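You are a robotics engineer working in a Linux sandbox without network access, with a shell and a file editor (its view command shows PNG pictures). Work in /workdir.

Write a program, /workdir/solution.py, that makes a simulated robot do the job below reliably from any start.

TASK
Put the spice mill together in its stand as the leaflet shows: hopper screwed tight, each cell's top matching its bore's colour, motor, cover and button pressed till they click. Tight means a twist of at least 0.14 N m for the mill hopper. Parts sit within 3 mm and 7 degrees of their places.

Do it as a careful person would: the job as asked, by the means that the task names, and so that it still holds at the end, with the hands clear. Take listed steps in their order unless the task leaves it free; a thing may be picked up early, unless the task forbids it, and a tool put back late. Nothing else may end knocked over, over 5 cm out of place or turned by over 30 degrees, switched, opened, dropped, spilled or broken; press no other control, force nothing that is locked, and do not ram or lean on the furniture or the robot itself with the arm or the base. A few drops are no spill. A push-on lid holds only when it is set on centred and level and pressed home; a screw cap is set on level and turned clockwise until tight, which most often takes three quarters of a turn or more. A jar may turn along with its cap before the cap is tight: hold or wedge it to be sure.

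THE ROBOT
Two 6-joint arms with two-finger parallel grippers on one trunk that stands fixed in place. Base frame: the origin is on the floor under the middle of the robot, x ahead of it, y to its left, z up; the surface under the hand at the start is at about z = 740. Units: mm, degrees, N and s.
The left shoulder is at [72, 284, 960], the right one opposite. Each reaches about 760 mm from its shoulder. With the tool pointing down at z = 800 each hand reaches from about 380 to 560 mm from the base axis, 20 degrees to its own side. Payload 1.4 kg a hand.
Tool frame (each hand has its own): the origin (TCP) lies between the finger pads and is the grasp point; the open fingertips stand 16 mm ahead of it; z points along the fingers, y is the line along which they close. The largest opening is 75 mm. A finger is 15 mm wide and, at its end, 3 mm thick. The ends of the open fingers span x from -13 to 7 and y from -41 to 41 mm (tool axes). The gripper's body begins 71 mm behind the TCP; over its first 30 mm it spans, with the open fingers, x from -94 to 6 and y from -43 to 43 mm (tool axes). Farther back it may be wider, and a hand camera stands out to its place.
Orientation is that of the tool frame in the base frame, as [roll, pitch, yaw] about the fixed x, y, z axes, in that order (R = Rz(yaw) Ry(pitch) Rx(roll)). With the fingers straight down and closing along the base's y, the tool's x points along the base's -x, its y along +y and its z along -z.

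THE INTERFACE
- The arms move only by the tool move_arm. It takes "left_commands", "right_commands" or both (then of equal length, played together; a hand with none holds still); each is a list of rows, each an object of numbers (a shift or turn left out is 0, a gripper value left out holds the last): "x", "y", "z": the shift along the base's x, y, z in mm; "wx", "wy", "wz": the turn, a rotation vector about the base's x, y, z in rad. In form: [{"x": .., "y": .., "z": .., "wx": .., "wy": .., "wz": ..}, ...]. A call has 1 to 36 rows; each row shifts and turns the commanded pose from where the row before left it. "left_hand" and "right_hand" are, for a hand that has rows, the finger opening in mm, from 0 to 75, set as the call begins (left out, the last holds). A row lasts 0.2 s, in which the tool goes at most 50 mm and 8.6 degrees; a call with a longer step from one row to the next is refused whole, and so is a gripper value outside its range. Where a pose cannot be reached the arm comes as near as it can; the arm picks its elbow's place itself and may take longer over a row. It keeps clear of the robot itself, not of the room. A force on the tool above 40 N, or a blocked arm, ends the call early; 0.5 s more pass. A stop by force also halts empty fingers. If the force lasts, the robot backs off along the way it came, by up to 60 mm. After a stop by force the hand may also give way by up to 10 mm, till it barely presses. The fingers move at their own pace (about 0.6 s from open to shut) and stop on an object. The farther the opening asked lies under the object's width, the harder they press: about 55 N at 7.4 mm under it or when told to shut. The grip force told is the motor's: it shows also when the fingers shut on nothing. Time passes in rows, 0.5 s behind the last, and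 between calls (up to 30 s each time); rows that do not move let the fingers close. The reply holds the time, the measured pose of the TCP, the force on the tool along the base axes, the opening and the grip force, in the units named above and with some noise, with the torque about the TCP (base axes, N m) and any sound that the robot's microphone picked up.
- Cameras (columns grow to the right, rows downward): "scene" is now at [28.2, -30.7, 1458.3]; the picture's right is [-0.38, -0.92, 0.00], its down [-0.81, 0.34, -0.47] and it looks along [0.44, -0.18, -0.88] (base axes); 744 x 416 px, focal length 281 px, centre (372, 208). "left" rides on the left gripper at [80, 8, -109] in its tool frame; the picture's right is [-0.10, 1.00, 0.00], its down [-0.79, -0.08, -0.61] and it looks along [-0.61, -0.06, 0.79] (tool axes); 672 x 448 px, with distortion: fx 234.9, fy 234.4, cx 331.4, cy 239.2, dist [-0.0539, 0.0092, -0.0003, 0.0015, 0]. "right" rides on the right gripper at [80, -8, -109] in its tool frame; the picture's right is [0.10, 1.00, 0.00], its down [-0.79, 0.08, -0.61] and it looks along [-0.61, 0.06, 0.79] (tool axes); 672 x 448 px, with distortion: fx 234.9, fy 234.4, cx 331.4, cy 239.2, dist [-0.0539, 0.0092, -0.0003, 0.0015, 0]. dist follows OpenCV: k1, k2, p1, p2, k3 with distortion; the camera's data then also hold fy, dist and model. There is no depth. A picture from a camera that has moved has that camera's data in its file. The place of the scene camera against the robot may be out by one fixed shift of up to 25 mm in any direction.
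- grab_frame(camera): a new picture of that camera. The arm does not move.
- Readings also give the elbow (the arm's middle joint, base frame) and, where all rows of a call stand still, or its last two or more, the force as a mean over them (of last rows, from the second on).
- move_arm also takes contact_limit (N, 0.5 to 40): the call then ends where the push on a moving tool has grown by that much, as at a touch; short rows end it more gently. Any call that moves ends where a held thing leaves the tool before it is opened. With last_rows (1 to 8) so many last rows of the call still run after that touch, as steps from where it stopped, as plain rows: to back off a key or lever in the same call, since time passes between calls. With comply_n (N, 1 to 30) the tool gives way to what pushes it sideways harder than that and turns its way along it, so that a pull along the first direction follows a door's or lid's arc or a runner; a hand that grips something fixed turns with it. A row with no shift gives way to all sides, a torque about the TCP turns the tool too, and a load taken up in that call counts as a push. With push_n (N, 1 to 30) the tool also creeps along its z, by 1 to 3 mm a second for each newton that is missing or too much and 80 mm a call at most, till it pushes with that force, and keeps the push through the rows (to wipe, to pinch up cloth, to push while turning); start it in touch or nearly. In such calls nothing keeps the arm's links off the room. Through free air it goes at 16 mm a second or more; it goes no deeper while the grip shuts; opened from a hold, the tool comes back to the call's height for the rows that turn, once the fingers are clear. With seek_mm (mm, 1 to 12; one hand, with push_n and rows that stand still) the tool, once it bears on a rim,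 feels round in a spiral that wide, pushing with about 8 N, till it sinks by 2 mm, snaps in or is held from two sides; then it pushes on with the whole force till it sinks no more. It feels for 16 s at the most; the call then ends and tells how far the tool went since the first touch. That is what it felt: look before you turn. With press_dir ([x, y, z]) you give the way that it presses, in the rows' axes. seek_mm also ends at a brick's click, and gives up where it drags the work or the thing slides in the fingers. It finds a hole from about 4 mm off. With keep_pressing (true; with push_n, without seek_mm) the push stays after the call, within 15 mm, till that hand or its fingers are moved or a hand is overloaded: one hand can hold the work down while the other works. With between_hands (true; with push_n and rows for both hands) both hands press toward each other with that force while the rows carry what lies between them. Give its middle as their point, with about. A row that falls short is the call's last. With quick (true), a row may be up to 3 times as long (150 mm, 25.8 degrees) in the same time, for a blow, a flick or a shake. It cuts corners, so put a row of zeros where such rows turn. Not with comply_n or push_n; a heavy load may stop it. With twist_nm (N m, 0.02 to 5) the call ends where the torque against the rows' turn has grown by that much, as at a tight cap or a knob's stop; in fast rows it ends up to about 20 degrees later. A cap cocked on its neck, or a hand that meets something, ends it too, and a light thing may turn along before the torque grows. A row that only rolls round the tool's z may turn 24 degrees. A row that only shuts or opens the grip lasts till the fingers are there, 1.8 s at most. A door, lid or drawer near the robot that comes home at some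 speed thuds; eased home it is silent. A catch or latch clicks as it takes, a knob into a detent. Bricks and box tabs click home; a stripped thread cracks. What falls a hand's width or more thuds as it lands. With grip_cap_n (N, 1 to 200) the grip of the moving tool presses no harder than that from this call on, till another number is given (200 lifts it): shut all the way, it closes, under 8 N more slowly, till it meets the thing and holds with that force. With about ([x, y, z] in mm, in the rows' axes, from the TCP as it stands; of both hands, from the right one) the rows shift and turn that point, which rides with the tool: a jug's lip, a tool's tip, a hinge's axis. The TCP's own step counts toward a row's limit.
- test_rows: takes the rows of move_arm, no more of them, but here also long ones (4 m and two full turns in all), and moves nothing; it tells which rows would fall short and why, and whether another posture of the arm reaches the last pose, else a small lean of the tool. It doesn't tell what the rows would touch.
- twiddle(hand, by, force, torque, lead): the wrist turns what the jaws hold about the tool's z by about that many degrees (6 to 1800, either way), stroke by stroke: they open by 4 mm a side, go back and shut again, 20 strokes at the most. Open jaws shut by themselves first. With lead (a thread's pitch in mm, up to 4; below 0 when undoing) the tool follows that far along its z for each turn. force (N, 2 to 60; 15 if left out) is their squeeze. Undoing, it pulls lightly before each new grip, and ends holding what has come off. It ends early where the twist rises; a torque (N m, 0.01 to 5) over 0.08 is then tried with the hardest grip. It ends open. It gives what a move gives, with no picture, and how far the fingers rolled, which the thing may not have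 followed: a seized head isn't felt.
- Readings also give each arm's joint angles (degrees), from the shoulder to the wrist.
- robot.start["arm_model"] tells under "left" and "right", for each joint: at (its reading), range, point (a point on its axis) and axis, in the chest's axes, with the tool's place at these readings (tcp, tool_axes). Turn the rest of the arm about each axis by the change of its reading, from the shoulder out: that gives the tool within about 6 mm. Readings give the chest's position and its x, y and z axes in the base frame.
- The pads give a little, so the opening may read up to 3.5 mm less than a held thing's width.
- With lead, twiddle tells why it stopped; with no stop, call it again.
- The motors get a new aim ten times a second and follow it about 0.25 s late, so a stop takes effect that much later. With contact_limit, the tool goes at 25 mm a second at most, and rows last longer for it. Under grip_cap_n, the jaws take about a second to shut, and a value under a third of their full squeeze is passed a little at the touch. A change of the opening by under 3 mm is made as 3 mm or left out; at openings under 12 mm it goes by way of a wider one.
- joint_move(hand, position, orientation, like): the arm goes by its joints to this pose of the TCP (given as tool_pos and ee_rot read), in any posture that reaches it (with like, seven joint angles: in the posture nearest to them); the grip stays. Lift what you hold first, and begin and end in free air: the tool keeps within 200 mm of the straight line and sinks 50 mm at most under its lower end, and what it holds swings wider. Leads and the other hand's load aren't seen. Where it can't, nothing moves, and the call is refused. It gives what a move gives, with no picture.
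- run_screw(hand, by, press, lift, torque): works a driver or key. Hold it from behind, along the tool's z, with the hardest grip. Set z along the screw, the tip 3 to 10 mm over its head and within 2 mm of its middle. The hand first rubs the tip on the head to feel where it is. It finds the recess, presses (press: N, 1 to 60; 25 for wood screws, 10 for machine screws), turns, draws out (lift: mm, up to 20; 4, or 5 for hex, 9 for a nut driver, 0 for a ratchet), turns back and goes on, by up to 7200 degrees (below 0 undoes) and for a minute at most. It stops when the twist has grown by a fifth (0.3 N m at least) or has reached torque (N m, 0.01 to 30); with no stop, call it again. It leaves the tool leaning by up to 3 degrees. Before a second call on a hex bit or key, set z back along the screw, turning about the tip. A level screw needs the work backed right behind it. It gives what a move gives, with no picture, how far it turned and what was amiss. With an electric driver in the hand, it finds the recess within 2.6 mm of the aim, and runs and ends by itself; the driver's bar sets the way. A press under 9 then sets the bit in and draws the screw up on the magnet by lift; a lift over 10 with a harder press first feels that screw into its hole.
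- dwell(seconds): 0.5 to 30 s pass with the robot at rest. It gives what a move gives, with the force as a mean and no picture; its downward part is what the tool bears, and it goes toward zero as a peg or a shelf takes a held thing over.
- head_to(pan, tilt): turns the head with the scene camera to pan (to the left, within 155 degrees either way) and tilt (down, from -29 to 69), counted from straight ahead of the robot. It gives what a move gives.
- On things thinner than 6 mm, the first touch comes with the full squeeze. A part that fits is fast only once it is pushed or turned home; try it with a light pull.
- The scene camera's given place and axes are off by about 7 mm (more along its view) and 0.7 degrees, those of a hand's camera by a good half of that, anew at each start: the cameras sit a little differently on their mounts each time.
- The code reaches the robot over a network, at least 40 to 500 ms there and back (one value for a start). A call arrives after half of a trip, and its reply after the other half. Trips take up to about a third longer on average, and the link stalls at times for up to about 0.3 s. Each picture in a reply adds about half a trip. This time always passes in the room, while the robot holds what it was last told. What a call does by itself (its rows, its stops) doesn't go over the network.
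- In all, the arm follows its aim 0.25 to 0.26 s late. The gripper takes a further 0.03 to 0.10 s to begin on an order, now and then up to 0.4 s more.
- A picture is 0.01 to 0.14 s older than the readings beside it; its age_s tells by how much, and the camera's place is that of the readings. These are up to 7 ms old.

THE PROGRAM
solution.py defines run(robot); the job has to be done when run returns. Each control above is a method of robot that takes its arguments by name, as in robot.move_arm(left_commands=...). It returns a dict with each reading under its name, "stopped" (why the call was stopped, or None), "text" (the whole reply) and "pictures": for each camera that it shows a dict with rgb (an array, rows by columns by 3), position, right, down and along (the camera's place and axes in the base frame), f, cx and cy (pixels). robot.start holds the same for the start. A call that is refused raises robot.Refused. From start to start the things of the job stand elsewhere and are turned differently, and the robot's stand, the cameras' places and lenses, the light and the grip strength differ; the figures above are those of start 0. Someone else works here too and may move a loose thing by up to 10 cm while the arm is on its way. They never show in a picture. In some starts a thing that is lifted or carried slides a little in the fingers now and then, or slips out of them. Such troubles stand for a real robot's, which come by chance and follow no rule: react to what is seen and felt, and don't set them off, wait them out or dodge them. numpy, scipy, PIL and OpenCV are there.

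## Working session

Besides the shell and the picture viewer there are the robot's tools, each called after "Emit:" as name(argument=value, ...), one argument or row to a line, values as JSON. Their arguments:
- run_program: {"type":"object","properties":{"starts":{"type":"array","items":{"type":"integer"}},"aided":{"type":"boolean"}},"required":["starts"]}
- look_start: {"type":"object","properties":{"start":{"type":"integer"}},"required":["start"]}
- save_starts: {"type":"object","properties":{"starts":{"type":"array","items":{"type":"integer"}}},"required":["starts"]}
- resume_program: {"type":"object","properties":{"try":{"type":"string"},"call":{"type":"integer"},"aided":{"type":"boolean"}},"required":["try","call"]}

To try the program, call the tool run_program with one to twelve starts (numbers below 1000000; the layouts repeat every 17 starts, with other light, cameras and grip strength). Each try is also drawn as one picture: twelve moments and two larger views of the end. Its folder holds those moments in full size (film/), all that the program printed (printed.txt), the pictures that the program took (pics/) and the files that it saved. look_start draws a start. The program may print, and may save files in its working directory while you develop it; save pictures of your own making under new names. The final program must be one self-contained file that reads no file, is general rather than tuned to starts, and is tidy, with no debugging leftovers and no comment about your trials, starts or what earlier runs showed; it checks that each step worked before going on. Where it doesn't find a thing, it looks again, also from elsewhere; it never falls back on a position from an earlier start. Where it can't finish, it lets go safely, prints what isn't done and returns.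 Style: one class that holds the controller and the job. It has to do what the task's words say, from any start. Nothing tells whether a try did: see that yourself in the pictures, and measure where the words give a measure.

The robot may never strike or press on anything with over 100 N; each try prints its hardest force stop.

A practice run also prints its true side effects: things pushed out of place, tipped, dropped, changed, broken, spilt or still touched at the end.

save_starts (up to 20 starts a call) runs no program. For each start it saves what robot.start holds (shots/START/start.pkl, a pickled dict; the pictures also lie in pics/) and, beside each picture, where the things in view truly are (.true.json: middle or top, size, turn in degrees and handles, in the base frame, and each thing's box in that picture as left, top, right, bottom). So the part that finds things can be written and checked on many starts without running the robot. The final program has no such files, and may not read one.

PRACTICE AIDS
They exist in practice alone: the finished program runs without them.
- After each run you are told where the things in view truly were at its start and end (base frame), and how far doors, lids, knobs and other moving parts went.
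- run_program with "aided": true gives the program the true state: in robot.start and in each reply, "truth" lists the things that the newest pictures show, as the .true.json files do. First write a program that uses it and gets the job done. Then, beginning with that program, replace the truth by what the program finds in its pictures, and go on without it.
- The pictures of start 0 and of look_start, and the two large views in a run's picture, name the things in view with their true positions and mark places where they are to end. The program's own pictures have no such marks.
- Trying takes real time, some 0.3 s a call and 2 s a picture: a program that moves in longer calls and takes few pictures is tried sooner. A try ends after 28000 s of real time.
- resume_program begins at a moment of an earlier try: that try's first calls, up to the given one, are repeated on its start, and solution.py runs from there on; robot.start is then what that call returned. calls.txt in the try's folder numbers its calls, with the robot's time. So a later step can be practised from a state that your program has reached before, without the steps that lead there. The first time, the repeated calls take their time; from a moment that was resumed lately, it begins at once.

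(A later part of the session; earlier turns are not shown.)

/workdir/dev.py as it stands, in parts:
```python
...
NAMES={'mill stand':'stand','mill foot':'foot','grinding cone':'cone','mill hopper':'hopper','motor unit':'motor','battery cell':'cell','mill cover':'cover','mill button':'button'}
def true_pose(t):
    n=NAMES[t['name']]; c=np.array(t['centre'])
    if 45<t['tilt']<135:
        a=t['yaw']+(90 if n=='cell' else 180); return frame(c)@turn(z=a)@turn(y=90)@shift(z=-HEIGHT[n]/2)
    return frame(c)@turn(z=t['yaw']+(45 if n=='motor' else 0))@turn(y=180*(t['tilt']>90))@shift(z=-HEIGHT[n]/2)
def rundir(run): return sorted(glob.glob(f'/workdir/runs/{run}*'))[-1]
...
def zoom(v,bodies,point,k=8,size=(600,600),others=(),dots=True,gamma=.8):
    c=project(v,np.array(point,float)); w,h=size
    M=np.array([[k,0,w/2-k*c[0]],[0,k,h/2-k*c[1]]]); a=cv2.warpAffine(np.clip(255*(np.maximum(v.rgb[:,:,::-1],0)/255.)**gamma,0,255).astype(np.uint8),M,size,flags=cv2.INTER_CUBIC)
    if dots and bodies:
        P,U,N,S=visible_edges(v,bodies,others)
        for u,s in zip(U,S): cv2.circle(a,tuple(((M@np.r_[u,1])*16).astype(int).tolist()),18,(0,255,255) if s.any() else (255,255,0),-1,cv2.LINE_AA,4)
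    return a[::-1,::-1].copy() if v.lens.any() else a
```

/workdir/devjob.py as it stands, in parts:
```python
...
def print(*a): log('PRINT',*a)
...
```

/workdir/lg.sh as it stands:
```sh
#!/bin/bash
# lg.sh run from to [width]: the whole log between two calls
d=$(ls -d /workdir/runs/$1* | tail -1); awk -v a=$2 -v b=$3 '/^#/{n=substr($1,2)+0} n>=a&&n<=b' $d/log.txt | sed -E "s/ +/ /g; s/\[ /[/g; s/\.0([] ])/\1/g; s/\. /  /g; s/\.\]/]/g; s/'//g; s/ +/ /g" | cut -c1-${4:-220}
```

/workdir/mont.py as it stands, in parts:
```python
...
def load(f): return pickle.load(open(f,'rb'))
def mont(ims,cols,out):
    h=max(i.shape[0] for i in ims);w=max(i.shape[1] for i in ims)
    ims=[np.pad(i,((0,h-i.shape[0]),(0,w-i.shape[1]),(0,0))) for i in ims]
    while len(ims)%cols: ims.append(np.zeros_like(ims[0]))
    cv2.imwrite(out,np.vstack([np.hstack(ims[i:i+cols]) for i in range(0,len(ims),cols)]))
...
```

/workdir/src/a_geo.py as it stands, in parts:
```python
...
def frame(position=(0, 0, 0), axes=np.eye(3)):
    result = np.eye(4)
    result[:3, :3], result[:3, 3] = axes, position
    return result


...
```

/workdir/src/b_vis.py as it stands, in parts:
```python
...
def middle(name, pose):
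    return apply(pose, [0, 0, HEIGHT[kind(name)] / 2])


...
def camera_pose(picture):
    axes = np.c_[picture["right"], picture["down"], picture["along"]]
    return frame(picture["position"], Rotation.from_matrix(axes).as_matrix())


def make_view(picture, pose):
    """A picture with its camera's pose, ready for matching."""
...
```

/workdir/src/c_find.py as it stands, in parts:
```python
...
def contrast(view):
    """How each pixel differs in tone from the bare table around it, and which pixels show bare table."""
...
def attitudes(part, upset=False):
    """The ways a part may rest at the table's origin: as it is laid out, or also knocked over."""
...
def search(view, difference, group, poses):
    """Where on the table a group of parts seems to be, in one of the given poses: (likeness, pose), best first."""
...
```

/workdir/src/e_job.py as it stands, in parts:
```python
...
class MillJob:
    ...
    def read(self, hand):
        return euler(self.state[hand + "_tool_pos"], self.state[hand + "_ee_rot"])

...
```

Emit:
run_program(
  starts=[0,1,2,3,4,5,6,7],
  aided=true,
)

```text
start 0: the program ran to its end; ended at 1558 s after 558 calls; force stops 0; side effects: none; picture: runs/035_start0/film.png
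truly, at the start (base frame, mm): mill stand middle [375.0, -142.0, 751.0], turned 112.0 degrees; mill foot middle [668.0, -267.0, 762.0], turned 116.0 degrees; grinding cone middle [421.0, -452.0, 773.0], turned 97.0 degrees; battery cell middle [259.0, -291.0, 755.0], turned -104.0 degrees; battery cell middle [251.0, -324.0, 755.0], turned -104.0 degrees; battery cell middle [243.0, -357.0, 755.0], turned -104.0 degrees; battery cell middle [235.0, -390.0, 755.0], turned -104.0 degrees; mill hopper middle [397.0, -377.0, 760.0], turned 115.0 degrees; motor unit middle [538.0, -232.0, 769.0], turned -101.0 degrees; mill cover middle [326.0, -532.0, 765.0], turned -109.0 degrees; mill button middle [409.0, -586.0, 747.0], turned -30.0 degrees; whipping paddle middle [103.0, -576.0, 769.0], turned -120.0 degrees; drive spindle middle [12.0, -624.0, 777.0], turned -135.0 degrees; processor lid middle [237.0, -682.0, 765.0], turned 135.0 degrees; processor base middle [38.0, -775.0, 807.0], turned -135.0 degrees; cell rest middle [247.0, -341.0, 747.0], turned -104.0 degrees
truly, at the end (base frame, mm): mill stand middle [317.0, -54.0, 751.0], turned 138.0 degrees; mill foot middle [317.0, -54.0, 770.0], turned 116.0 degrees; battery cell middle [305.0, -55.0, 866.0], turned -170.0 degrees; battery cell middle [319.0, -66.0, 870.0], turned -30.0 degrees; battery cell middle [315.0, -42.0, 870.0], turned -36.0 degrees; battery cell middle [234.0, -389.0, 755.0], turned -103.0 degrees; mill hopper middle [317.0, -54.0, 804.0], turned -53.0 degrees; motor unit middle [317.0, -54.0, 846.0], turned -126.0 degrees; mill cover middle [326.0, -532.0, 765.0], turned -109.0 degrees; mill button middle [409.0, -586.0, 747.0], turned -30.0 degrees; whipping paddle middle [103.0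, -576.0, 769.0], turned -120.0 degrees; drive spindle middle [12.0, -624.0, 777.0], turned -135.0 degrees; processor base middle [38.0, -775.0, 807.0], turned -135.0 degrees; processor lid middle [237.0, -682.0, 765.0], turned 135.0 degrees; paddle knob middle [-35.0, -672.0, 748.0], turned 135.0 degrees; cell rest middle [246.0, -339.0, 747.0], turned -103.0 degrees
built 8

start 1: the program ran to its end; ended at 887 s after 285 calls; force stops 0; side effects: none; picture: runs/035_start1/film.png
truly, at the start (base frame, mm): mill stand middle [522.0, 139.0, 751.0], turned -87.0 degrees; mill foot middle [633.0, 14.0, 762.0], turned -2.0 degrees; grinding cone middle [502.0, 270.0, 773.0], turned 55.0 degrees; battery cell middle [473.0, -12.0, 755.0], turned -96.0 degrees; battery cell middle [470.0, -45.0, 755.0], turned -96.0 degrees; battery cell middle [467.0, -79.0, 755.0], turned -96.0 degrees; battery cell middle [463.0, -113.0, 755.0], turned -96.0 degrees; mill hopper middle [370.0, -64.0, 760.0], turned 130.0 degrees; motor unit middle [559.0, -66.0, 769.0], turned 151.0 degrees; mill cover middle [630.0, 190.0, 765.0], turned -82.0 degrees; mill button middle [400.0, 147.0, 747.0], turned 8.0 degrees; drive spindle middle [450.0, -433.0, 777.0], turned -90.0 degrees; paddle knob middle [450.0, -500.0, 748.0], turned 180.0 degrees; food pusher middle [450.0, -569.0, 767.0], turned -90.0 degrees; whipping paddle middle [480.0, -335.0, 769.0], turned -75.0 degrees; processor base middle [575.0, -521.0, 807.0], turned -90.0 degrees
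truly, at the end (base frame, mm): mill stand middle [303.0, 40.0, 751.0], turned -102.0 degrees; mill foot middle [302.0, 41.0, 770.0], turned -12.0 degrees; grinding cone middle [302.0, 41.0, 793.0], turned 4.0 degrees; battery cell middle [473.0, -12.0, 755.0], turned -96.0 degrees; battery cell middle [470.0, -45.0, 755.0], turned -96.0 degrees; battery cell middle [467.0, -79.0, 755.0], turned -96.0 degrees; battery cell middle [463.0, -113.0, 755.0], turned -96.0 degrees; mill hopper middle [370.0, -64.0, 760.0], turned 130.0 degrees; motor unit middle [559.0, -66.0, 769.0], turned 151.0 degrees; mill cover middle [630.0, 190.0, 765.0], turned -82.0 degrees; mill button middle [400.0, 147.0, 747.0], turned 8.0 degrees; food pusher middle [450.0, -569.0, 767.0], turned -90.0 degrees; drive spindle middle [450.0, -433.0, 777.0], turned -90.0 degrees; paddle knob middle [450.0, -500.0, 748.0], turned 180.0 degrees
built 3

start 2: the program ran to its end; ended at 1216 s after 538 calls; force stops 0; side effects: none; picture: runs/035_start2/film.png
truly, at the start (base frame, mm): mill stand middle [632.0, 31.0, 751.0], turned -50.0 degrees; mill foot middle [489.0, 76.0, 762.0], turned 12.0 degrees; grinding cone middle [398.0, 95.0, 773.0], turned -33.0 degrees; battery cell middle [454.0, -63.0, 755.0], turned -86.0 degrees; battery cell middle [456.0, -97.0, 755.0], turned -86.0 degrees; battery cell middle [459.0, -131.0, 755.0], turned -86.0 degrees; battery cell middle [461.0, -165.0, 755.0], turned -86.0 degrees; mill hopper middle [481.0, 167.0, 760.0], turned 43.0 degrees; motor unit middle [596.0, -182.0, 769.0], turned -134.0 degrees; mill cover middle [599.0, 160.0, 765.0], turned 168.0 degrees; mill button middle [283.0, 137.0, 747.0], turned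 -101.0 degrees; cell rest middle [457.0, -114.0, 747.0], turned -86.0 degrees; whipping paddle middle [480.0, -335.0, 769.0], turned -75.0 degrees; drive spindle middle [450.0, -433.0, 777.0], turned -90.0 degrees; paddle knob middle [450.0, -500.0, 748.0], turned 180.0 degrees; processor lid middle [650.0, -315.0, 765.0], turned 180.0 degrees
truly, at the end (base frame, mm): mill stand middle [323.0, -43.0, 751.0], turned -60.0 degrees; mill foot middle [323.0, -43.0, 770.0], turned -43.0 degrees; grinding cone middle [322.0, -43.0, 793.0], turned -79.0 degrees; mill hopper middle [323.0, -43.0, 804.0], turned 180.0 degrees; motor unit middle [323.0, -43.0, 846.0], turned -105.0 degrees; mill cover middle [323.0, -43.0, 869.0], turned 129.0 degrees; mill button middle [323.0, -43.0, 909.0], turned -90.0 degrees; food pusher middle [450.0, -569.0, 767.0], turned -90.0 degrees; drive spindle middle [450.0, -433.0, 777.0], turned -90.0 degrees; paddle knob middle [450.0, -500.0, 748.0], turned 180.0 degrees
built 11

start 3: the program ran to its end; ended at 935 s after 540 calls; force stops 0; side effects: none; picture: runs/035_start3/film.png
truly, at the start (base frame, mm): mill stand middle [615.0, 106.0, 751.0], turned -17.0 degrees; mill foot middle [597.0, -120.0, 762.0], turned -29.0 degrees; grinding cone middle [331.0, 270.0, 773.0], turned 163.0 degrees; battery cell middle [492.0, 16.0, 755.0], turned -95.0 degrees; battery cell middle [489.0, -18.0, 755.0], turned -95.0 degrees; battery cell middle [486.0, -52.0, 755.0], turned -95.0 degrees; battery cell middle [483.0, -86.0, 755.0], turned -95.0 degrees; mill hopper middle [541.0, 228.0, 760.0], turned 3.0 degrees; motor unit middle [355.0, 185.0, 769.0], turned 57.0 degrees; mill cover middle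 [354.0, -65.0, 765.0], turned 165.0 degrees; mill button middle [497.0, 110.0, 747.0], turned 0.0 degrees; drive spindle middle [450.0, -383.0, 777.0], turned -90.0 degrees; paddle knob middle [450.0, -450.0, 748.0], turned 180.0 degrees; food pusher middle [450.0, -519.0, 767.0], turned -90.0 degrees; whipping paddle middle [480.0, -285.0, 769.0], turned -75.0 degrees; processor base middle [575.0, -471.0, 807.0], turned -90.0 degrees
truly, at the end (base frame, mm): mill stand middle [316.0, 69.0, 751.0], turned -29.0 degrees; mill foot middle [316.0, 68.0, 770.0], turned -27.0 degrees; grinding cone middle [316.0, 68.0, 793.0], turned 97.0 degrees; mill hopper middle [316.0, 68.0, 804.0], turned 154.0 degrees; motor unit middle [316.0, 68.0, 846.0], turned 28.0 degrees; mill cover middle [316.0, 68.0, 869.0], turned -129.0 degrees; mill button middle [316.0, 68.0, 909.0], turned -28.0 degrees; food pusher middle [450.0, -519.0, 767.0], turned -90.0 degrees; paddle knob middle [450.0, -450.0, 748.0], turned 180.0 degrees; drive spindle middle [450.0, -383.0, 777.0], turned -90.0 degrees
built 11

start 4: the program ran to its end; ended at 1054 s after 539 calls; force stops 0; side effects: none; picture: runs/035_start4/film.png
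truly, at the start (base frame, mm): mill stand middle [588.0, 339.0, 751.0], turned 92.0 degrees; mill foot middle [640.0, 151.0, 762.0], turned -152.0 degrees; grinding cone middle [428.0, 331.0, 773.0], turned -102.0 degrees; battery cell middle [393.0, 142.0, 755.0], turned -66.0 degrees; battery cell middle [407.0, 111.0, 755.0], turned -66.0 degrees; battery cell middle [421.0, 80.0, 755.0], turned -66.0 degrees; battery cell middle [436.0, 49.0, 755.0], turned -66.0 degrees; mill hopper middle [582.0, 64.0, 760.0], turned 133.0 degrees; motor unit middle [540.0, 186.0, 769.0], turned 100.0 degrees; mill cover middle [571.0, -49.0, 765.0], turned -151.0 degrees; mill button middle [488.0, 301.0, 747.0], turned 110.0 degrees; drive spindle middle [450.0, -383.0, 777.0], turned -90.0 degrees; paddle knob middle [450.0, -450.0, 748.0], turned 180.0 degrees; whipping paddle middle [480.0, -285.0, 769.0], turned -75.0 degrees; food pusher middle [450.0, -519.0, 767.0], turned -90.0 degrees; processor base middle [575.0, -471.0, 807.0], turned -90.0 degrees
truly, at the end (base frame, mm): mill stand middle [318.0, -50.0, 751.0], turned 23.0 degrees; mill foot middle [318.0, -51.0, 770.0], turned 133.0 degrees; grinding cone middle [318.0, -51.0, 793.0], turned 166.0 degrees; mill hopper middle [318.0, -51.0, 804.0], turned -102.0 degrees; motor unit middle [318.0, -51.0, 846.0], turned 75.0 degrees; mill cover middle [318.0, -51.0, 869.0], turned -140.0 degrees; mill button middle [318.0, -51.0, 909.0], turned 50.0 degrees; food pusher middle [450.0, -519.0, 767.0], turned -90.0 degrees; paddle knob middle [450.0, -450.0, 748.0], turned 180.0 degrees; drive spindle middle [450.0, -383.0, 777.0], turned -90.0 degrees
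built 11

start 5: the program ran to its end; ended at 2532 s after 1189 calls; force stops 0; side effects: ml cover is still touched; picture: runs/035_start5/film.png
truly, at the start (base frame, mm): mill stand middle [533.0, 283.0, 751.0], turned 14.0 degrees; mill foot middle [638.0, 102.0, 762.0], turned 137.0 degrees; grinding cone middle [597.0, -10.0, 773.0], turned -45.0 degrees; battery cell middle [451.0, 83.0, 755.0], turned -105.0 degrees; battery cell middle [443.0, 50.0, 755.0], turned -105.0 degrees; battery cell middle [434.0, 17.0, 755.0], turned -105.0 degrees; battery cell middle [425.0, -16.0, 755.0], turned -105.0 degrees; mill hopper middle [308.0, 130.0, 760.0], turned -58.0 degrees; motor unit middle [547.0, 66.0, 769.0], turned 69.0 degrees; mill cover middle [586.0, -189.0, 765.0], turned 92.0 degrees; mill button middle [490.0, 162.0, 747.0], turned -164.0 degrees; drive spindle middle [500.0, -433.0, 777.0], turned -90.0 degrees; cell rest middle [438.0, 34.0, 747.0], turned -105.0 degrees; paddle knob middle [500.0, -500.0, 748.0], turned 180.0 degrees; whipping paddle middle [530.0, -335.0, 769.0], turned -75.0 degrees; food pusher middle [500.0, -569.0, 767.0], turned -90.0 degrees
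truly, at the end (base frame, mm): mill stand middle [299.0, -48.0, 751.0], turned -17.0 degrees; mill foot middle [299.0, -49.0, 770.0], turned 71.0 degrees; grinding cone middle [299.0, -48.0, 793.0], turned -43.0 degrees; battery cell middle [295.0, -38.0, 870.0], turned -136.0 degrees; battery cell middle [289.0, -53.0, 866.0], turned 12.0 degrees; battery cell middle [304.0, -59.0, 870.0], turned -155.0 degrees; battery cell middle [309.0, -44.0, 866.0], turned 115.0 degrees; mill hopper middle [299.0, -49.0, 804.0], turned 76.0 degrees; motor unit middle [299.0, -49.0, 846.0], turned 67.0 degrees; mill cover middle [122.0, -535.0, 1011.0], turned 85.0 degrees; mill button middle [490.0, 162.0, 747.0], turned -164.0 degrees
built 9

start 6: the program ran to its end; ended at 1344 s after 553 calls; force stops 0; side effects: none; picture: runs/035_start6/film.png
truly, at the start (base frame, mm): mill stand middle [332.0, 222.0, 751.0], turned -40.0 degrees; mill foot middle [642.0, 315.0, 762.0], turned 17.0 degrees; grinding cone middle [630.0, 104.0, 773.0], turned -98.0 degrees; battery cell middle [410.0, 84.0, 755.0], turned -117.0 degrees; battery cell middle [394.0, 54.0, 755.0], turned -117.0 degrees; battery cell middle [379.0, 24.0, 755.0], turned -117.0 degrees; battery cell middle [364.0, -7.0, 755.0], turned -117.0 degrees; mill hopper middle [610.0, 167.0, 760.0], turned 13.0 degrees; motor unit middle [540.0, -78.0, 769.0], turned 133.0 degrees; mill cover middle [561.0, 11.0, 765.0], turned 58.0 degrees; mill button middle [509.0, -184.0, 747.0], turned 9.0 degrees; cell rest middle [387.0, 39.0, 747.0], turned -117.0 degrees; whipping paddle middle [480.0, -285.0, 769.0], turned -75.0 degrees; drive spindle middle [450.0, -383.0, 777.0],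 turned -90.0 degrees; paddle knob middle [450.0, -450.0, 748.0], turned 180.0 degrees; processor lid middle [650.0, -265.0, 765.0], turned 180.0 degrees
truly, at the end (base frame, mm): mill stand middle [362.0, -119.0, 751.0], turned -66.0 degrees; mill foot middle [361.0, -119.0, 770.0], turned -74.0 degrees; grinding cone middle [361.0, -119.0, 793.0], turned -158.0 degrees; battery cell middle [373.0, -120.0, 870.0], turned -152.0 degrees; battery cell middle [349.0, -118.0, 870.0], turned -178.0 degrees; battery cell middle [362.0, -107.0, 866.0], turned -3.0 degrees; battery cell middle [359.0, -130.0, 866.0], turned 70.0 degrees; mill hopper middle [361.0, -119.0, 804.0], turned 121.0 degrees; motor unit middle [361.0, -119.0, 846.0], turned 127.0 degrees; mill cover middle [561.0, 11.0, 765.0], turned 58.0 degrees; mill button middle [509.0, -184.0, 747.0], turned 9.0 degrees; food pusher middle [450.0, -519.0, 767.0], turned -90.0 degrees; paddle knob middle [450.0, -450.0, 748.0], turned 180.0 degrees; drive spindle middle [450.0, -383.0, 777.0], turned -90.0 degrees
built 9

start 7: the program ran to its end; ended at 739 s after 213 calls; force stops 0; side effects: none; picture: runs/035_start7/film.png
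truly, at the start (base frame, mm): mill stand middle [309.0, -106.0, 751.0], turned 19.0 degrees; mill foot middle [408.0, 201.0, 762.0], turned 124.0 degrees; grinding cone middle [614.0, 122.0, 773.0], turned 110.0 degrees; battery cell middle [446.0, -29.0, 755.0], turned -70.0 degrees; battery cell middle [457.0, -61.0, 755.0], turned -70.0 degrees; battery cell middle [469.0, -92.0, 755.0], turned -70.0 degrees; battery cell middle [481.0, -124.0, 755.0], turned -70.0 degrees; mill hopper middle [579.0, -54.0, 760.0], turned -105.0 degrees; motor unit middle [588.0, 32.0, 769.0], turned 97.0 degrees; mill cover middle [646.0, -241.0, 765.0], turned -22.0 degrees; mill button middle [552.0, -165.0, 747.0], turned -61.0 degrees; cell rest middle [463.0, -76.0, 747.0], turned -70.0 degrees; whipping paddle middle [480.0, -385.0, 769.0], turned -75.0 degrees; drive spindle middle [450.0, -483.0, 777.0], turned -90.0 degrees
truly, at the end (base frame, mm): mill stand middle [322.0, 58.0, 751.0], turned 25.0 degrees; mill foot middle [322.0, 59.0, 770.0], turned 104.0 degrees; grinding cone middle [322.0, 58.0, 793.0], turned 80.0 degrees; battery cell middle [446.0, -29.0, 755.0], turned -70.0 degrees; battery cell middle [457.0, -61.0, 755.0], turned -70.0 degrees; battery cell middle [469.0, -92.0, 755.0], turned -70.0 degrees; battery cell middle [481.0, -124.0, 755.0], turned -70.0 degrees; mill hopper middle [579.0, -54.0, 760.0], turned -105.0 degrees; motor unit middle [588.0, 32.0, 769.0], turned 97.0 degrees; mill cover middle [646.0, -241.0, 765.0], turned -22.0 degrees; mill button middle [552.0, -165.0, 747.0], turned -61.0 degrees; drive spindle middle [450.0, -483.0, 777.0], turned -90.0 degrees; food pusher middle [450.0, -619.0, 767.0], turned -90.0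 degrees; paddle knob middle [450.0, -550.0, 748.0], turned 180.0 degrees
built 3
```

```bash
cd /workdir && cat > ls.sh <<'E'
#!/bin/bash
python /workdir/ls.py "$@" | awk '{k=$0; gsub(/[0-9]+/,"",k); if (k==p && /!/) {n++} else {if(n) print "   (x" n " more)"; n=0; if (length) print}; p=k}'
E
chmod +x ls.sh; ./ls.sh 035 | sed -E 's/ proud / p/g; s/ t0//g; s/sink/s/g' | cut -c1-260
```

```text
== 035_start0
stand_0: R20
foot_27: R38 c2 s-9 c2 s-0 p-0.1/0.82 z770
cone_68: R20 c2 s-1 p0.4/0.70 z793
hopper_97: R30 R20 c3 s+0 p4.7/0.82 z809 p1.0/0.62 z804
motor_170: R20 #185 <play<travel<insert> ! the motor slipped out of the fingers
motor_185: D[motor] R20 c1 s-5 c1 s-1 p1.3/0.78 z847
cell0_230: R0 R-30 R-20 c4 s+0 p-0.4/0.76 z870
cell1_292: R0 R-30 c3 s+1 p0.0/0.84 z870
cell2_349: R0 R-20 c5 s-1 p-2.7/0.76 z866 t180
cell3_408: D[cell3] #411 <refute<plan<plan<take<fetch<insert> ! the cell cant be grasped where it seems to be
cell3_411: D[cell3] d[cell3] #431 <find<fetch<insert> ! the cell is nowhere to be seen
   (x5 more)
cell3_536: D[cell3] d[cell3] #557 <find<fetch<insert> ! the cell is nowhere to be seen ! cell3, cover, button
END real 1554 cpu 471
== 035_start1
stand_0: D[hopper] L20
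foot_28: D[hopper] L45 L38 L20 c2 s-1 p0.2/0.76 z770
cone_78: D[hopper] L20 c2 s-1 p0.4/0.66 z793
hopper_109: D[hopper] d[hopper] d[] R30 #123 <refute<expect<take<fetch<insert> ! the hopper is not where it was
hopper_123: D[hopper] d[] d[hopper] #146 <find<fetch<insert> ! the hopper is nowhere to be seen
   (x5 more)
hopper_261: D[hopper] d[] d[hopper] #284 <find<fetch<insert> ! the hopper is nowhere to be seen ! hopper, motor, cell0, cell1, cell2, cell3, cover, button
END real 898 cpu 278
== 035_start2
stand_0: L38
foot_29: L20 L10 c1 s-0 p0.2/0.70 z770
cone_59: L20 c1 s-1 p0.2/0.60 z793
hopper_87: L20 c4 s+0 p5.3/0.58 z809 p-0.6/0.44 z804
motor_166: R20 R30 c2 s-1 p1.4/0.71 z847
cell0_208: D[cell0] d[] R0 R10 R-20 R-30 c2 s-7 c2 s-1 p0.8/0.70 z870
cell1_275: D[cell1] R0 R-30 R-20 c3 s-0 p0.0/0.60 z870
cell2_327: R0 R10 R-30 c3 s+1 p-4.0/0.60 z866 t180
cell3_383: R10 R0 R-30 R-20 c2 s-1 p-3.3/0.65 z866 t180
cover_435: L20 L-20 c3 s+3 p1.2/0.63 z870
button_496: L20 c2 s-0 p2.4/0.76 z911
END real 1082 cpu 113
== 035_start3
stand_0: L30
foot_29: R30 c3 s-1 p-0.3/0.67 z770
cone_69: L20 c1 s-1 p0.3/0.75 z793
hopper_96: L20 c2 s+0 p4.6/0.59 z809 p-0.0/0.57 z804
motor_165: L20 c3 s-6 c1 s-0 p1.6/0.77 z847
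cell0_218: R10 R-30 c2 s-0 p-0.8/0.57 z870
cell1_267: R20 R10 R-30 c3 s-1 p16.3/0.52 z870 p-0.3/0.67 z870
cell2_320: L20 L-20 c2 s-0 p-4.8/0.53 z866 t180
cell3_367: R10 R20 R-30 c4 s-1 p-2.0/0.57 z866 t180
cover_433: R-20 c4 s+1 p1.0/0.60 z870
button_491: L20 c3 s-0 p2.3/0.78 z911
END real 912 cpu 90
== 035_start4
stand_0: L20
foot_28: L38 c2 s-0 p0.3/0.77 z770
cone_60: L20 c1 s-1 p0.7/0.67 z793
hopper_85: L30 c3 s+0 p5.2/0.59 z809 p0.9/0.70 z804
motor_160: L20 c3 s+0 p2.0/0.69 z847
cell0_209: L10 L-30 c2 s-0 p0.3/0.71 z870
cell1_254: L0 L-30 L-20 c5 s-0 p0.1/0.80 z870
cell2_322: L0 L10 L-20 c3 s+0 p-3.1/0.81 z866 t180
cell3_376: L0 L-30 c4 s-1 pNone/0.04 z866 t180 p-4.4/0.71 z866 t180
cover_431: R30 R-20 R-30 c3 s+0 p1.3/0.78 z870
button_498: L20 c1 s-2 p2.1/0.86 z911
END real 969 cpu 83
== 035_start5
stand_0: L20
foot_28: D[hopper] L38 c2 s-0 p0.1/0.78 z770
cone_56: D[hopper] R38 c2 s-1 p1.0/0.78 z793
hopper_85: D[hopper] R20 c2 s-0 p4.8/0.75 z809 p-0.1/0.54 z804
motor_152: L30 c3 s-1 p1.5/0.71 z847
cell0_198: L0 L-30 L-20 c2 s-1 p0.4/0.66 z870
cell1_241: L10 L-30 L-20 c3 s-1 p0.3/0.68 z870
cell2_295: L10 L-20 #322 <take<fetch<insert> ! the fingers did not close on the cell
cell2_322: L-20 L-30 c2 s+1 p-2.4/0.75 z866 t180
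cell3_352: R0 R10 R-30 c3 s-1 p-3.2/0.82 z866 t180
cover_404: R-20 c3 s-33 c3 s-33 c1 s-32 c1 s-32 c1 s-32 c1 s-31 c1 s-33 c1 s-32 #514 <insert> ! the cover does not go into its seat
cover_514: c2 s-34 c1 s-32 c3 s-33 c1 s-32 c1 s-32 c1 s-33 c1 s-32 c1 s-34 c1 s-32 #597 <insert> ! the cover does not go into its seat
cover_597: c3 s-32 c1 s-34 c1 s-32 c1 s-32 c1 s-33 c1 s-32 c1 s-32 c1 s-33 c1 s-32 c1 s-32 #692 <insert> ! the cover does not go into its seat
cover_692: c2 s-33 c1 s-32 c1 s-33 c1 s-33 c1 s-34 c1 s-32 c1 s-32 c1 s-31 c1 s-32 c1 s-33 c1 s-32 #797 <insert> ! the cover does not go into its seat
cover_797: c2 s-33 c3 s-31 c2 s-32 c1 s-31 c1 s-32 c1 s-33 c1 s-33 c1 s-33 #885 <insert> ! the cover does not go into its seat
cover_885: c2 s-34 c1 s-34 c1 s-33 c1 s-33 c1 s-33 c1 s-33 c1 s-32 c1 s-33 c1 s-32 c1 s-32 c1 s-31 #985 <insert> ! the cover does not go into its seat
cover_985: c2 s-32 c1 s-34 c1 s-32 c2 s-33 c1 s-32 c1 s-32 c1 s-34 c1 s-34 c1 s-32 c1 s-33 #1095 <insert> ! the cover does not go into its seat
cover_1095: c3 s-34 c1 s-32 c1 s-33 c1 s-32 c1 s-33 c1 s-32 c1 s-34 c1 s-33 c1 s-32 c1 s-32 #1187 <insert> ! the cover does not go into its seat ! cover, button
END real 3019 cpu 160
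== 035_start6
stand_0: D[cover] L20
foot_29: D[cover] L30 c2 s-1 p0.2/0.80 z770
cone_58: D[cover] L38 L30 c2 s-1 p0.6/0.71 z793
hopper_88: D[cover] L30 c2 s+1 p4.5/0.61 z809 p0.7/0.73 z804
motor_157: D[cover] R20 c2 s+0 p1.9/0.65 z847
cell0_197: D[cover] L10 L-30 #223 <take<fetch<insert> ! the fingers did not close on the cell
cell0_223: D[cover] L-30 L-20 c3 s+0 p0.3/0.74 z870
cell1_258: D[cover] L0 L10 L-30 c4 s-0 p-0.0/0.77 z870
cell2_320: D[cover] L10 L0 L-20 L-30 c5 s-2 p-4.0/0.76 z866 t180
cell3_385: D[cover] L10 L-30 c4 s+1 p-3.3/0.91 z866 t180
cover_446: D[cover] d[] #454 <refute<plan<plan<take<fetch<insert> ! the cover cant be grasped where it seems to be
cover_454: D[cover] d[] d[cover] #475 <find<fetch<insert> ! the cover is nowhere to be seen
   (x1 more)
cover_496: D[cover] d[] L55 #504 <refute<expect<take<fetch<insert> ! the cover is not where it was
cover_504: D[cover] d[] d[cover] #525 <find<fetch<insert> ! the cover is nowhere to be seen
cover_525: D[cover] d[] L-20 L20 #534 <refute<expect<take<fetch<insert> ! the cover is not where it was
   (x1 more)
cover_543: D[cover] d[] L-20 L20 #552 <refute<expect<take<fetch<insert> ! the cover is not where it was ! cover, button
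END real 1360 cpu 373
== 035_start7
stand_0: R20
foot_28: D[cell3,hopper] L20 c1 s+0 p0.2/0.72 z770
cone_53: D[cell3,hopper] L30 c1 s-0 p0.3/0.63 z793
hopper_78: D[cell3,hopper] D[cell3] R20 #83 <refute<expect<take<fetch<insert> ! the hopper is not where it was
hopper_83: D[cell3,hopper] d[cell3] R20 #89 <refute<expect<take<fetch<insert> ! the hopper is not where it was
hopper_89: D[cell3,hopper] d[cell3,hopper] #112 <find<fetch<insert> ! the hopper is nowhere to be seen
   (x2 more)
hopper_158: D[cell3,hopper] d[cell3,hopper] d[cell3] R0 #170 <refute<expect<take<fetch<insert> ! the hopper is not where it was
hopper_170: D[cell3,hopper] d[cell3,hopper] #191 <find<fetch<insert> ! the hopper is nowhere to be seen
hopper_191: D[cell3,hopper] d[cell3,hopper] #212 <find<fetch<insert> ! the hopper is nowhere to be seen ! hopper, motor, cell0, cell1, cell2, cell3, cover, button
END real 749 cpu 234
```

```bash
cd /workdir && cat > tmp/c2.py <<'E'
exec(open('dev.py').read())
ims=[]
for run,name,k in [('035_start1','hopper',-1),('035_start7','hopper',-1),('035_start7','hopper',0),('035_start5','hopper',1),('035_start6','cover',-1),('035_start5','cover',-3),('035_start0','cell',-1),('035_start7','cell',-1)]:
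    pic,truth,sh,things,space,room=load(sorted(glob.glob(rundir(run)+'/scene*.pkl'))[k])
    v=make_view(pic,frame(sh)@camera_pose(pic)); D,bare=contrast(v)
    t=[t for t in truth if NAMES.get(t['name'])==name and t['centre'][2]<800]
    if not t: print(run,'none'); continue
    c=np.array(t[-1]['centre']); hits=search(v,D,[(name,np.eye(4))],attitudes(name))
    print(run,name,c,sh,[(round(float(s),2),(middle(name,p)-c)[:2].round().astype(int).tolist()) for s,p in hits[:5]])
    ims.append(zoom(v,[],c,5,(320,320),dots=False))
mont(ims,4,'tmp/a.png')
E
python tmp/c2.py; ./lg.sh 035_start5 404 430 200 | grep -v '^#' | head -14; ./lg.sh 035_start0 408 416 250 | grep -v '^#'
```

```text
035_start1 hopper [370. -64. 760.] [28.48  0.29  2.24] [(0.49, [95, -543]), (0.45, [256, -695]), (0.44, [1, -12]), (0.41, [124, -296]), (0.35, [321, -661])]
035_start7 hopper [579. -54. 760.] [-12.81  12.55   2.05] [(0.58, [-2, 7]), (0.56, [92, -188]), (0.47, [-94, -329]), (0.46, [29, -713]), (0.4, [-123, -572])]
035_start7 hopper [579. -54. 760.] [0. 0. 0.] [(0.59, [11, -5]), (0.57, [103, -202]), (0.48, [-80, -343]), (0.45, [39, -723]), (0.42, [47, 171])]
035_start5 hopper [246.  83. 760.] [ 6.85 -1.54  4.09] [(0.7, [-2, 1]), (0.49, [408, -805]), (0.44, [290, -427]), (0.43, [356, -90]), (0.39, [256, -663])]
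035_start6 cover [561.  11. 765.] [ -2.26  -9.37 -24.9 ] [(0.63, [-151, -154]), (0.55, [11, 0]), (0.46, [34, -273]), (0.46, [169, -72]), (0.44, [191, 274])]
035_start5 cover [ 586. -189.  765.] [10.94 -1.31  2.64] [(0.65, [6, 2]), (0.55, [-244, 137]), (0.51, [129, -103]), (0.45, [-49, -400]), (0.45, [209, 95])]
035_start0 cell [ 234. -389.  755.] [  3.04 -13.41 -15.53] [(0.6, [0, 2]), (0.56, [136, 329]), (0.55, [27, 866]), (0.54, [48, 844]), (0.52, [67, 825])]
035_start7 cell [ 481. -124.  755.] [-12.81  12.55   2.05] [(0.68, [-16, 37]), (0.66, [-39, 100]), (0.64, [-28, 69]), (0.61, [-1, 7]), (0.56, [351, -534])]
 locate left [stand, foot, cone, hopper, motor, cell0, cell1, cell2] m 0.68 moved [-0.3 0.7 0 ] axis [-0.2 -0.2 57.3] truth [299 -48 751] t0 y-17 est-truth [3.6 -1.1 -0.7] err [2 -2.9 3.5 1 -2.9 1.4]
 PROUD cell3 -3.2 m 0.82 tilt 0.9 truth [310 -44 866] t180 y114 est-truth [3.1 -1 3.3]
STEP cover_404 real 734 cpu 75
 DETECT 0s scene lost [] button [493 164] [2.9 1.9 -0 ]; cover [592 -180] [5.6 8.6 0.5]
 plan cover right pitch -20 yaw 84 0.1s
 locate right [cover] m 0.56 moved [-2 -8.5 -0.1] axis [2.2 -57.3 0 ] truth [586 -189 765] t90 y92 est-truth [3.6 0.2 0.4] err [2.8 0.2 -1.2 0.4 -0.2 0.2]
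 plan cover right pitch -20 yaw -85 0.1s
 locate right [cover] m 0.43 moved [-0.9 1.3 0 ] axis [2.2 -57.3 0.2] truth [586 -189 765] t90 y92 est-truth [2.7 1.5 0.4] err [3.8 -1.8 3.9 1 -1.2 0.2]
 load cover m 0.70 (0.70 0.70) change [0.4 0 0.2 0 -0 -0.1] axis [2 -57.3 0.3] truth [579 -194 819] t90 y16 est-truth [4.6 -0.8 1.5]
 locate right [motor] m 0.75 moved [0.4 -0 0.1] axis [-0.3 -0.2 57.3] truth [298 -48 846] t0 y66 est-truth [4.6 -1.4 -0.6] err [1.6 -1.5 -1.4 -0.2 -0.3 1.2]
 load cover m 0.84 (0.84 0.84) change [-0 0 0 0 0.2 -0.1] axis [0.8 0.9 57.3] truth [295 -49 959] t1 y-168 est-truth [6.1 -0.5 -1.8]
 locate left [motor] m 0.68 moved [-0.6 1.6 0.1] axis [-0.2 -0.2 57.3] truth [298 -48 846] t0 y66 est-truth [3.9 0.3 -0.6] err [2.5 -3.4 1.7 1.3 -3.2 1 ]
 locate right [motor] m 0.68 moved [0.3 -0.8 -0.1] axis [-0.1 -0.2 57.3] truth [298 -48 846] t0 y66 est-truth [4.2 -0.6 -0.6] err [1.3 -1 -0.9 -0.2 -0.4 1.2]
 COMPARE cover miss [-2.9 -1.3 25.7] tilt [-0.4 0.1 -0 ] load change [-2 -0.4 0.9] m [68 64 67 87] relerr [0.1 -0.2 -0.3] true tilt 0
 locate left [stand, foot, cone, hopper, motor, cell0, cell1] m 0.72 moved [2.1 0.8 -0.4] axis [-0.7 0.1 57.3] truth [317 -54 751] t0 y138 est-truth [5.2 -0.9 -1 ] err [16.4 16.6 -12.5 6.4 1.1 -2.2]
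 PROUD cell2 -2.7 m 0.76 tilt 0.9 truth [305 -55 866] t180 y-170 est-truth [4.1 -1.4 2.8]
STEP cell3_408 real 764 cpu 88
 DETECT 0s scene lost [cell3] button [412 -589] [2.9 -2.5 0 ]; cover [329 -543] [2.8 -11.1 0.5]
 DETECT 14s scene lost [] cell3 [236 -389] [2.3 0.2 0 ]
 AT refute < plan < plan < take < fetch < insert
PRINT cell3: the cell cant be grasped where it seems to be
STEP cell3_411 real 787 cpu 100
 DETECT 0s scene lost [cell3] button [412 -589] [2.9 -2.5 0 ]; cover [329 -543] [2.8 -11.1 0.5]
 DETECT 11s scene lost [cell3] 
 DETECT 6s hand lost [cell3] 
 DETECT 6s hand lost [cell3] 
```

View /workdir/tmp/a.png

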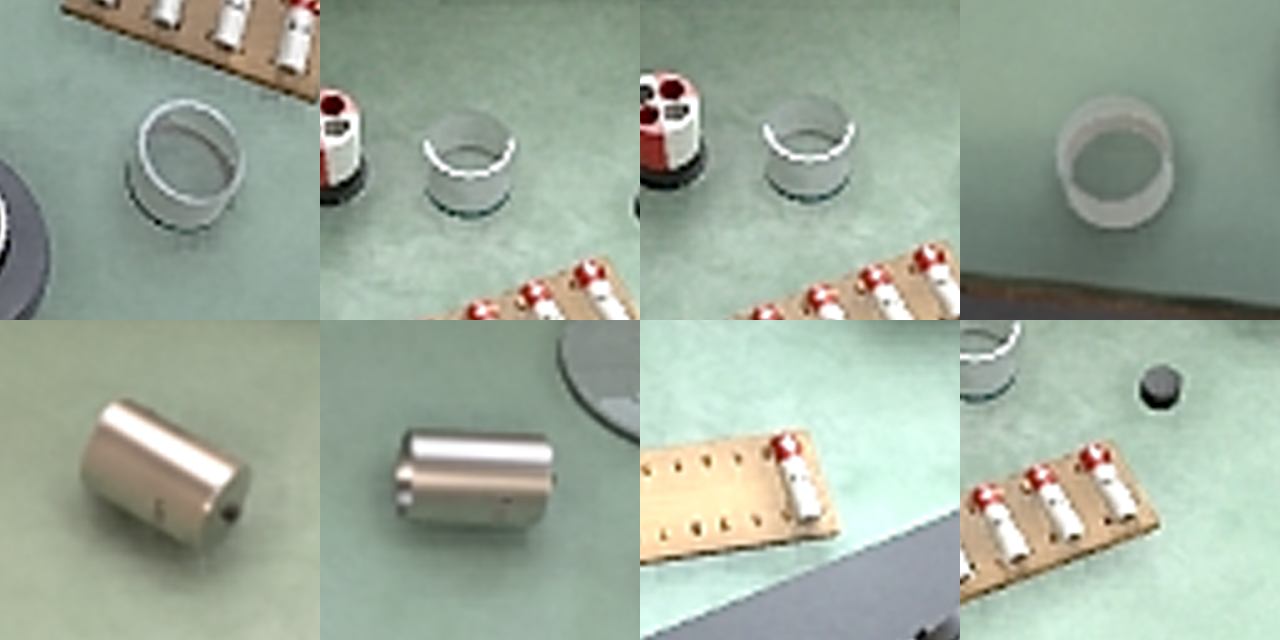

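```bash
cd /workdir && for r in 1 7 6; do grep -E "grab (left|right)|locate.*(hopper|cover)'\]" runs/035_start$r/log.txt | grep -B1 "locate" | grep -v '^--' | paste - - | sed -E "s/ +/ /g; s/axis.*truth \[/truth [/; s/err.*//" | cut -c1-150 | awk 'NR<=5 || NR%6==0' | head -8; echo; done; ./lg.sh 035_start5 432 440 190 | grep -v -e locate -e grab
```

```text
#117 grab right pic 33	 locate right ['hopper'] m 0.45 moved [ 1.5 -0.7 -0. ] truth [ 0.2 -11.1 -0. ] 
#120 grab left pic 34	 locate left ['hopper'] m 0.51 moved [10.1 -3. -0.3] truth [ 222.6 -232.5 -0.3] 
#123 grab right pic 35	 locate right ['hopper'] m 0.30 moved [0. 0. 0.] truth [ 222.6 -232.5 -0.3] 
#127 grab right pic 37	 locate right ['hopper'] m 0.39 moved [ 1.4 2.3 -0. ] truth [ 0.1 -20.6 5. ] 
#129 grab right pic 38	 locate right ['hopper'] m 0.43 moved [-0.2 2.1 -0. ] truth [ -1.7 -12.5 -0. ] 
#150 grab right pic 46	 locate right ['hopper'] m 0.38 moved [1.7 0.9 0. ] truth [ -1.6 -20.9 5. ] 
#219 grab right pic 73	 locate right ['hopper'] m 0.37 moved [0.1 4.4 0.1] truth [ -5.5 -18.5 5.1] 

#83 grab right pic 25	 locate right ['hopper'] m 0.27 moved [0. 0. 0.] truth [-5.7 7.6 5. ] 
#87 grab right pic 27	 locate right ['hopper'] m 0.48 moved [0.4 1.7 0. ] truth [-10.7 -0.3 5. ] 
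#89 grab right pic 28	 locate right ['hopper'] m 0.31 moved [0. 0. 0.] truth [-10.7 -0.3 5. ] 
#167 grab left pic 59	 locate left ['hopper'] m 0.51 moved [-1.9 -1.6 -0.1] truth [-116.9 -309.3 4.9] 
#170 grab right pic 60	 locate right ['hopper'] m 0.32 moved [0. 0. 0.] truth [-116.9 -309.3 4.9] 

#93 grab left pic 29	 locate left ['hopper'] m 0.71 moved [-2.1 3. 0. ] truth [-0.2 -3.3 0. ] 
#96 grab left pic 30	 locate left ['hopper'] m 0.77 moved [ 0.5 -0. -0.1] truth [ 0.3 -3.3 -0. ] 
#184 grab left pic 49	 locate left ['stand', 'foot', 'cone', 'hopper'] m 0.70 moved [-0.1 0.3 -0. ] truth [-1. -3.8 -0.6] 
#451 grab left pic 123	 locate left ['cover'] m 0.42 moved [ 5.5 -9.8 0. ] truth [159.2 -45.6 0.5] 
#454 grab right pic 124	 locate right ['cover'] m 0.59 moved [ 4.1 18.4 -0.2] truth [181.8 172.8 0.3] 
#458 grab left pic 126	 locate left ['cover'] m 0.30 moved [0. 0. 0.] truth [177.5 69.4 0.5] 
#504 grab left pic 146	 locate left ['cover'] m 0.29 moved [0. 0. 0.] truth [195.9 293.8 15.8] 
 locate left ['cover'] m 0.25 moved [0. 0. 0.] truth [167.1 284.5 1. ] 

 COMPARE cover miss [-0.8 1.2 25.5] tilt [0.1 -0.2 -0 ] load change [-0.3 0.8 -0.2] m [68 61 67 86] relerr [-1 -0.2 -0.5] true tilt 1
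#434 t841 right=6 [296.2 -50.3 930.5] [177.5 70.1 -162.8] F[-0.1 -0.3 0.6] T[-0.01 -0.03 0] g50.2/52.4 hardest press of base, trunk or arm so far: 35 N
#435 t842 right=1 [296.3 -51.7 929.4] [178.3 69.8 -162.2] F[-0.7 0.2 -1.1] T[-0.01 0.02 -0.02] g50.2/52.1 hardest press of base, trunk or arm so far: 35 N
#436 t843 right=1 [295.3 -50.6 930.2] [178.2 69.9 -161.9] F[0.7 -0.8 -0.6] T[0.01 0 0.02] g50.2/51.6 hardest press of base, trunk or arm so far: 35 N
#437 t844 right=1 [296.3 -50.9 930.4] [178.1 69.9 -162] F[0.3 -0.1 -0.9] T[0 -0.02 0] g50.2/52.3 hardest press of base, trunk or arm so far: 35 N
 COMPARE cover miss [0.2 -0.2 4.8] tilt [-0.1 0.1 0 ] load change [-0.2 0.2 0.7] m [64 61 64 72] relerr [-0.8 -0.3 -0.2] true tilt 0
#440 t853 right=36 contact_limit=4 [296.4 -51.5 913.1] [177.6 69.7 -162.4] F[-0.8 -0.4 0.8] T[-0.01 -0.01 -0.02] g50.2/52.1 hardest press of base, trunk or arm so far: 35 N
```

```bash
cd /workdir && for r in runs/03[1-5]*; do grep -m1 -B1 "hardest press" $r/log.txt | sed -E "s/ +/ /g" | cut -c1-200 | sed "s|^|${r#runs/} |"; grep -o "hardest press[^N]*N" $r/log.txt | tail -1; done; cat > tmp/mkdata.py <<'E'
exec(open('dev.py').read())
out=[]
for s,p,C,T in load('tmp/sdata.pkl'): out.append((f's{s}',p,C,T))
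for d in sorted(glob.glob('runs/035*')):
    F=sorted(glob.glob(d+'/scene*.pkl'))
    for f in (F[0],F[-1]):
        pic,truth,sh,things,space,room=load(f)
        T=[(NAMES[t['name']],true_pose(t)) for t in truth if t['name'] in NAMES and t['centre'][2]<790]
        v=make_view(pic,camera_pose(pic))
        if f==F[0]:
            D,_=contrast(v); P=search(v,D,[('motor',np.eye(4))],attitudes('motor'))[0][1]; off=dict(T)['motor'][:3,3]-P[:3,3]
        out.append((d[9:],pic,frame(off)@camera_pose(pic),T))
pickle.dump(out,open('tmp/sdata2.pkl','wb'))
E
python tmp/mkdata.py; cat > tmp/c3.py <<'E'
exec(open('dev.py').read())
name=sys.argv[1]; ims=[]
for s,p,C,T in load('tmp/sdata2.pkl')[:34]:
    v=make_view(p,C); Q=[q for m,q in T if m==name]
    if Q:
        D,_=contrast(v); a=zoom(v,[],middle(name,Q[0]),3,(120,110)); v.rgb=np.clip(128+D[...,[1,1,1]]*[130,130,130]*1.0,0,255); b=zoom(v,[],middle(name,Q[0]),3,(120,110),gamma=1)
        cv2.putText(a,s,(2,12),0,.4,(0,0,255),1); ims.append(np.vstack([a,b]))
mont(ims,11,'tmp/a.png')
E
python tmp/c3.py hopper; cp tmp/a.png tmp/b.png; python tmp/c3.py cover; python -c "
import cv2,numpy as np
cv2.imwrite('/workdir/tmp/a.png',np.vstack([cv2.imread('/workdir/tmp/b.png'),cv2.imread('/workdir/tmp/a.png')]))"
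```

```text
035_start5 #319 t630 left=3 [307.0 89.5 775.3] [-179.7 -16.6 51.4] F[-0.7 -0.3 2.1] T[-0.1 0.01 0.03] g30.0/0.0 the left forearm leant on something, up to 8 N
035_start5 #320 t632 left=7 contact_limit=12 [322.2 73.4 768.8] [175.8 -15.5 51.9] F[-2.6 4.2 2.2] T[-0.22 -0.23 -0.48] g29.3/0.0 the left forearm leant on something, up to 36 N hardest press of base, trunk or a
hardest press of base, trunk or arm so far: 35 N
```

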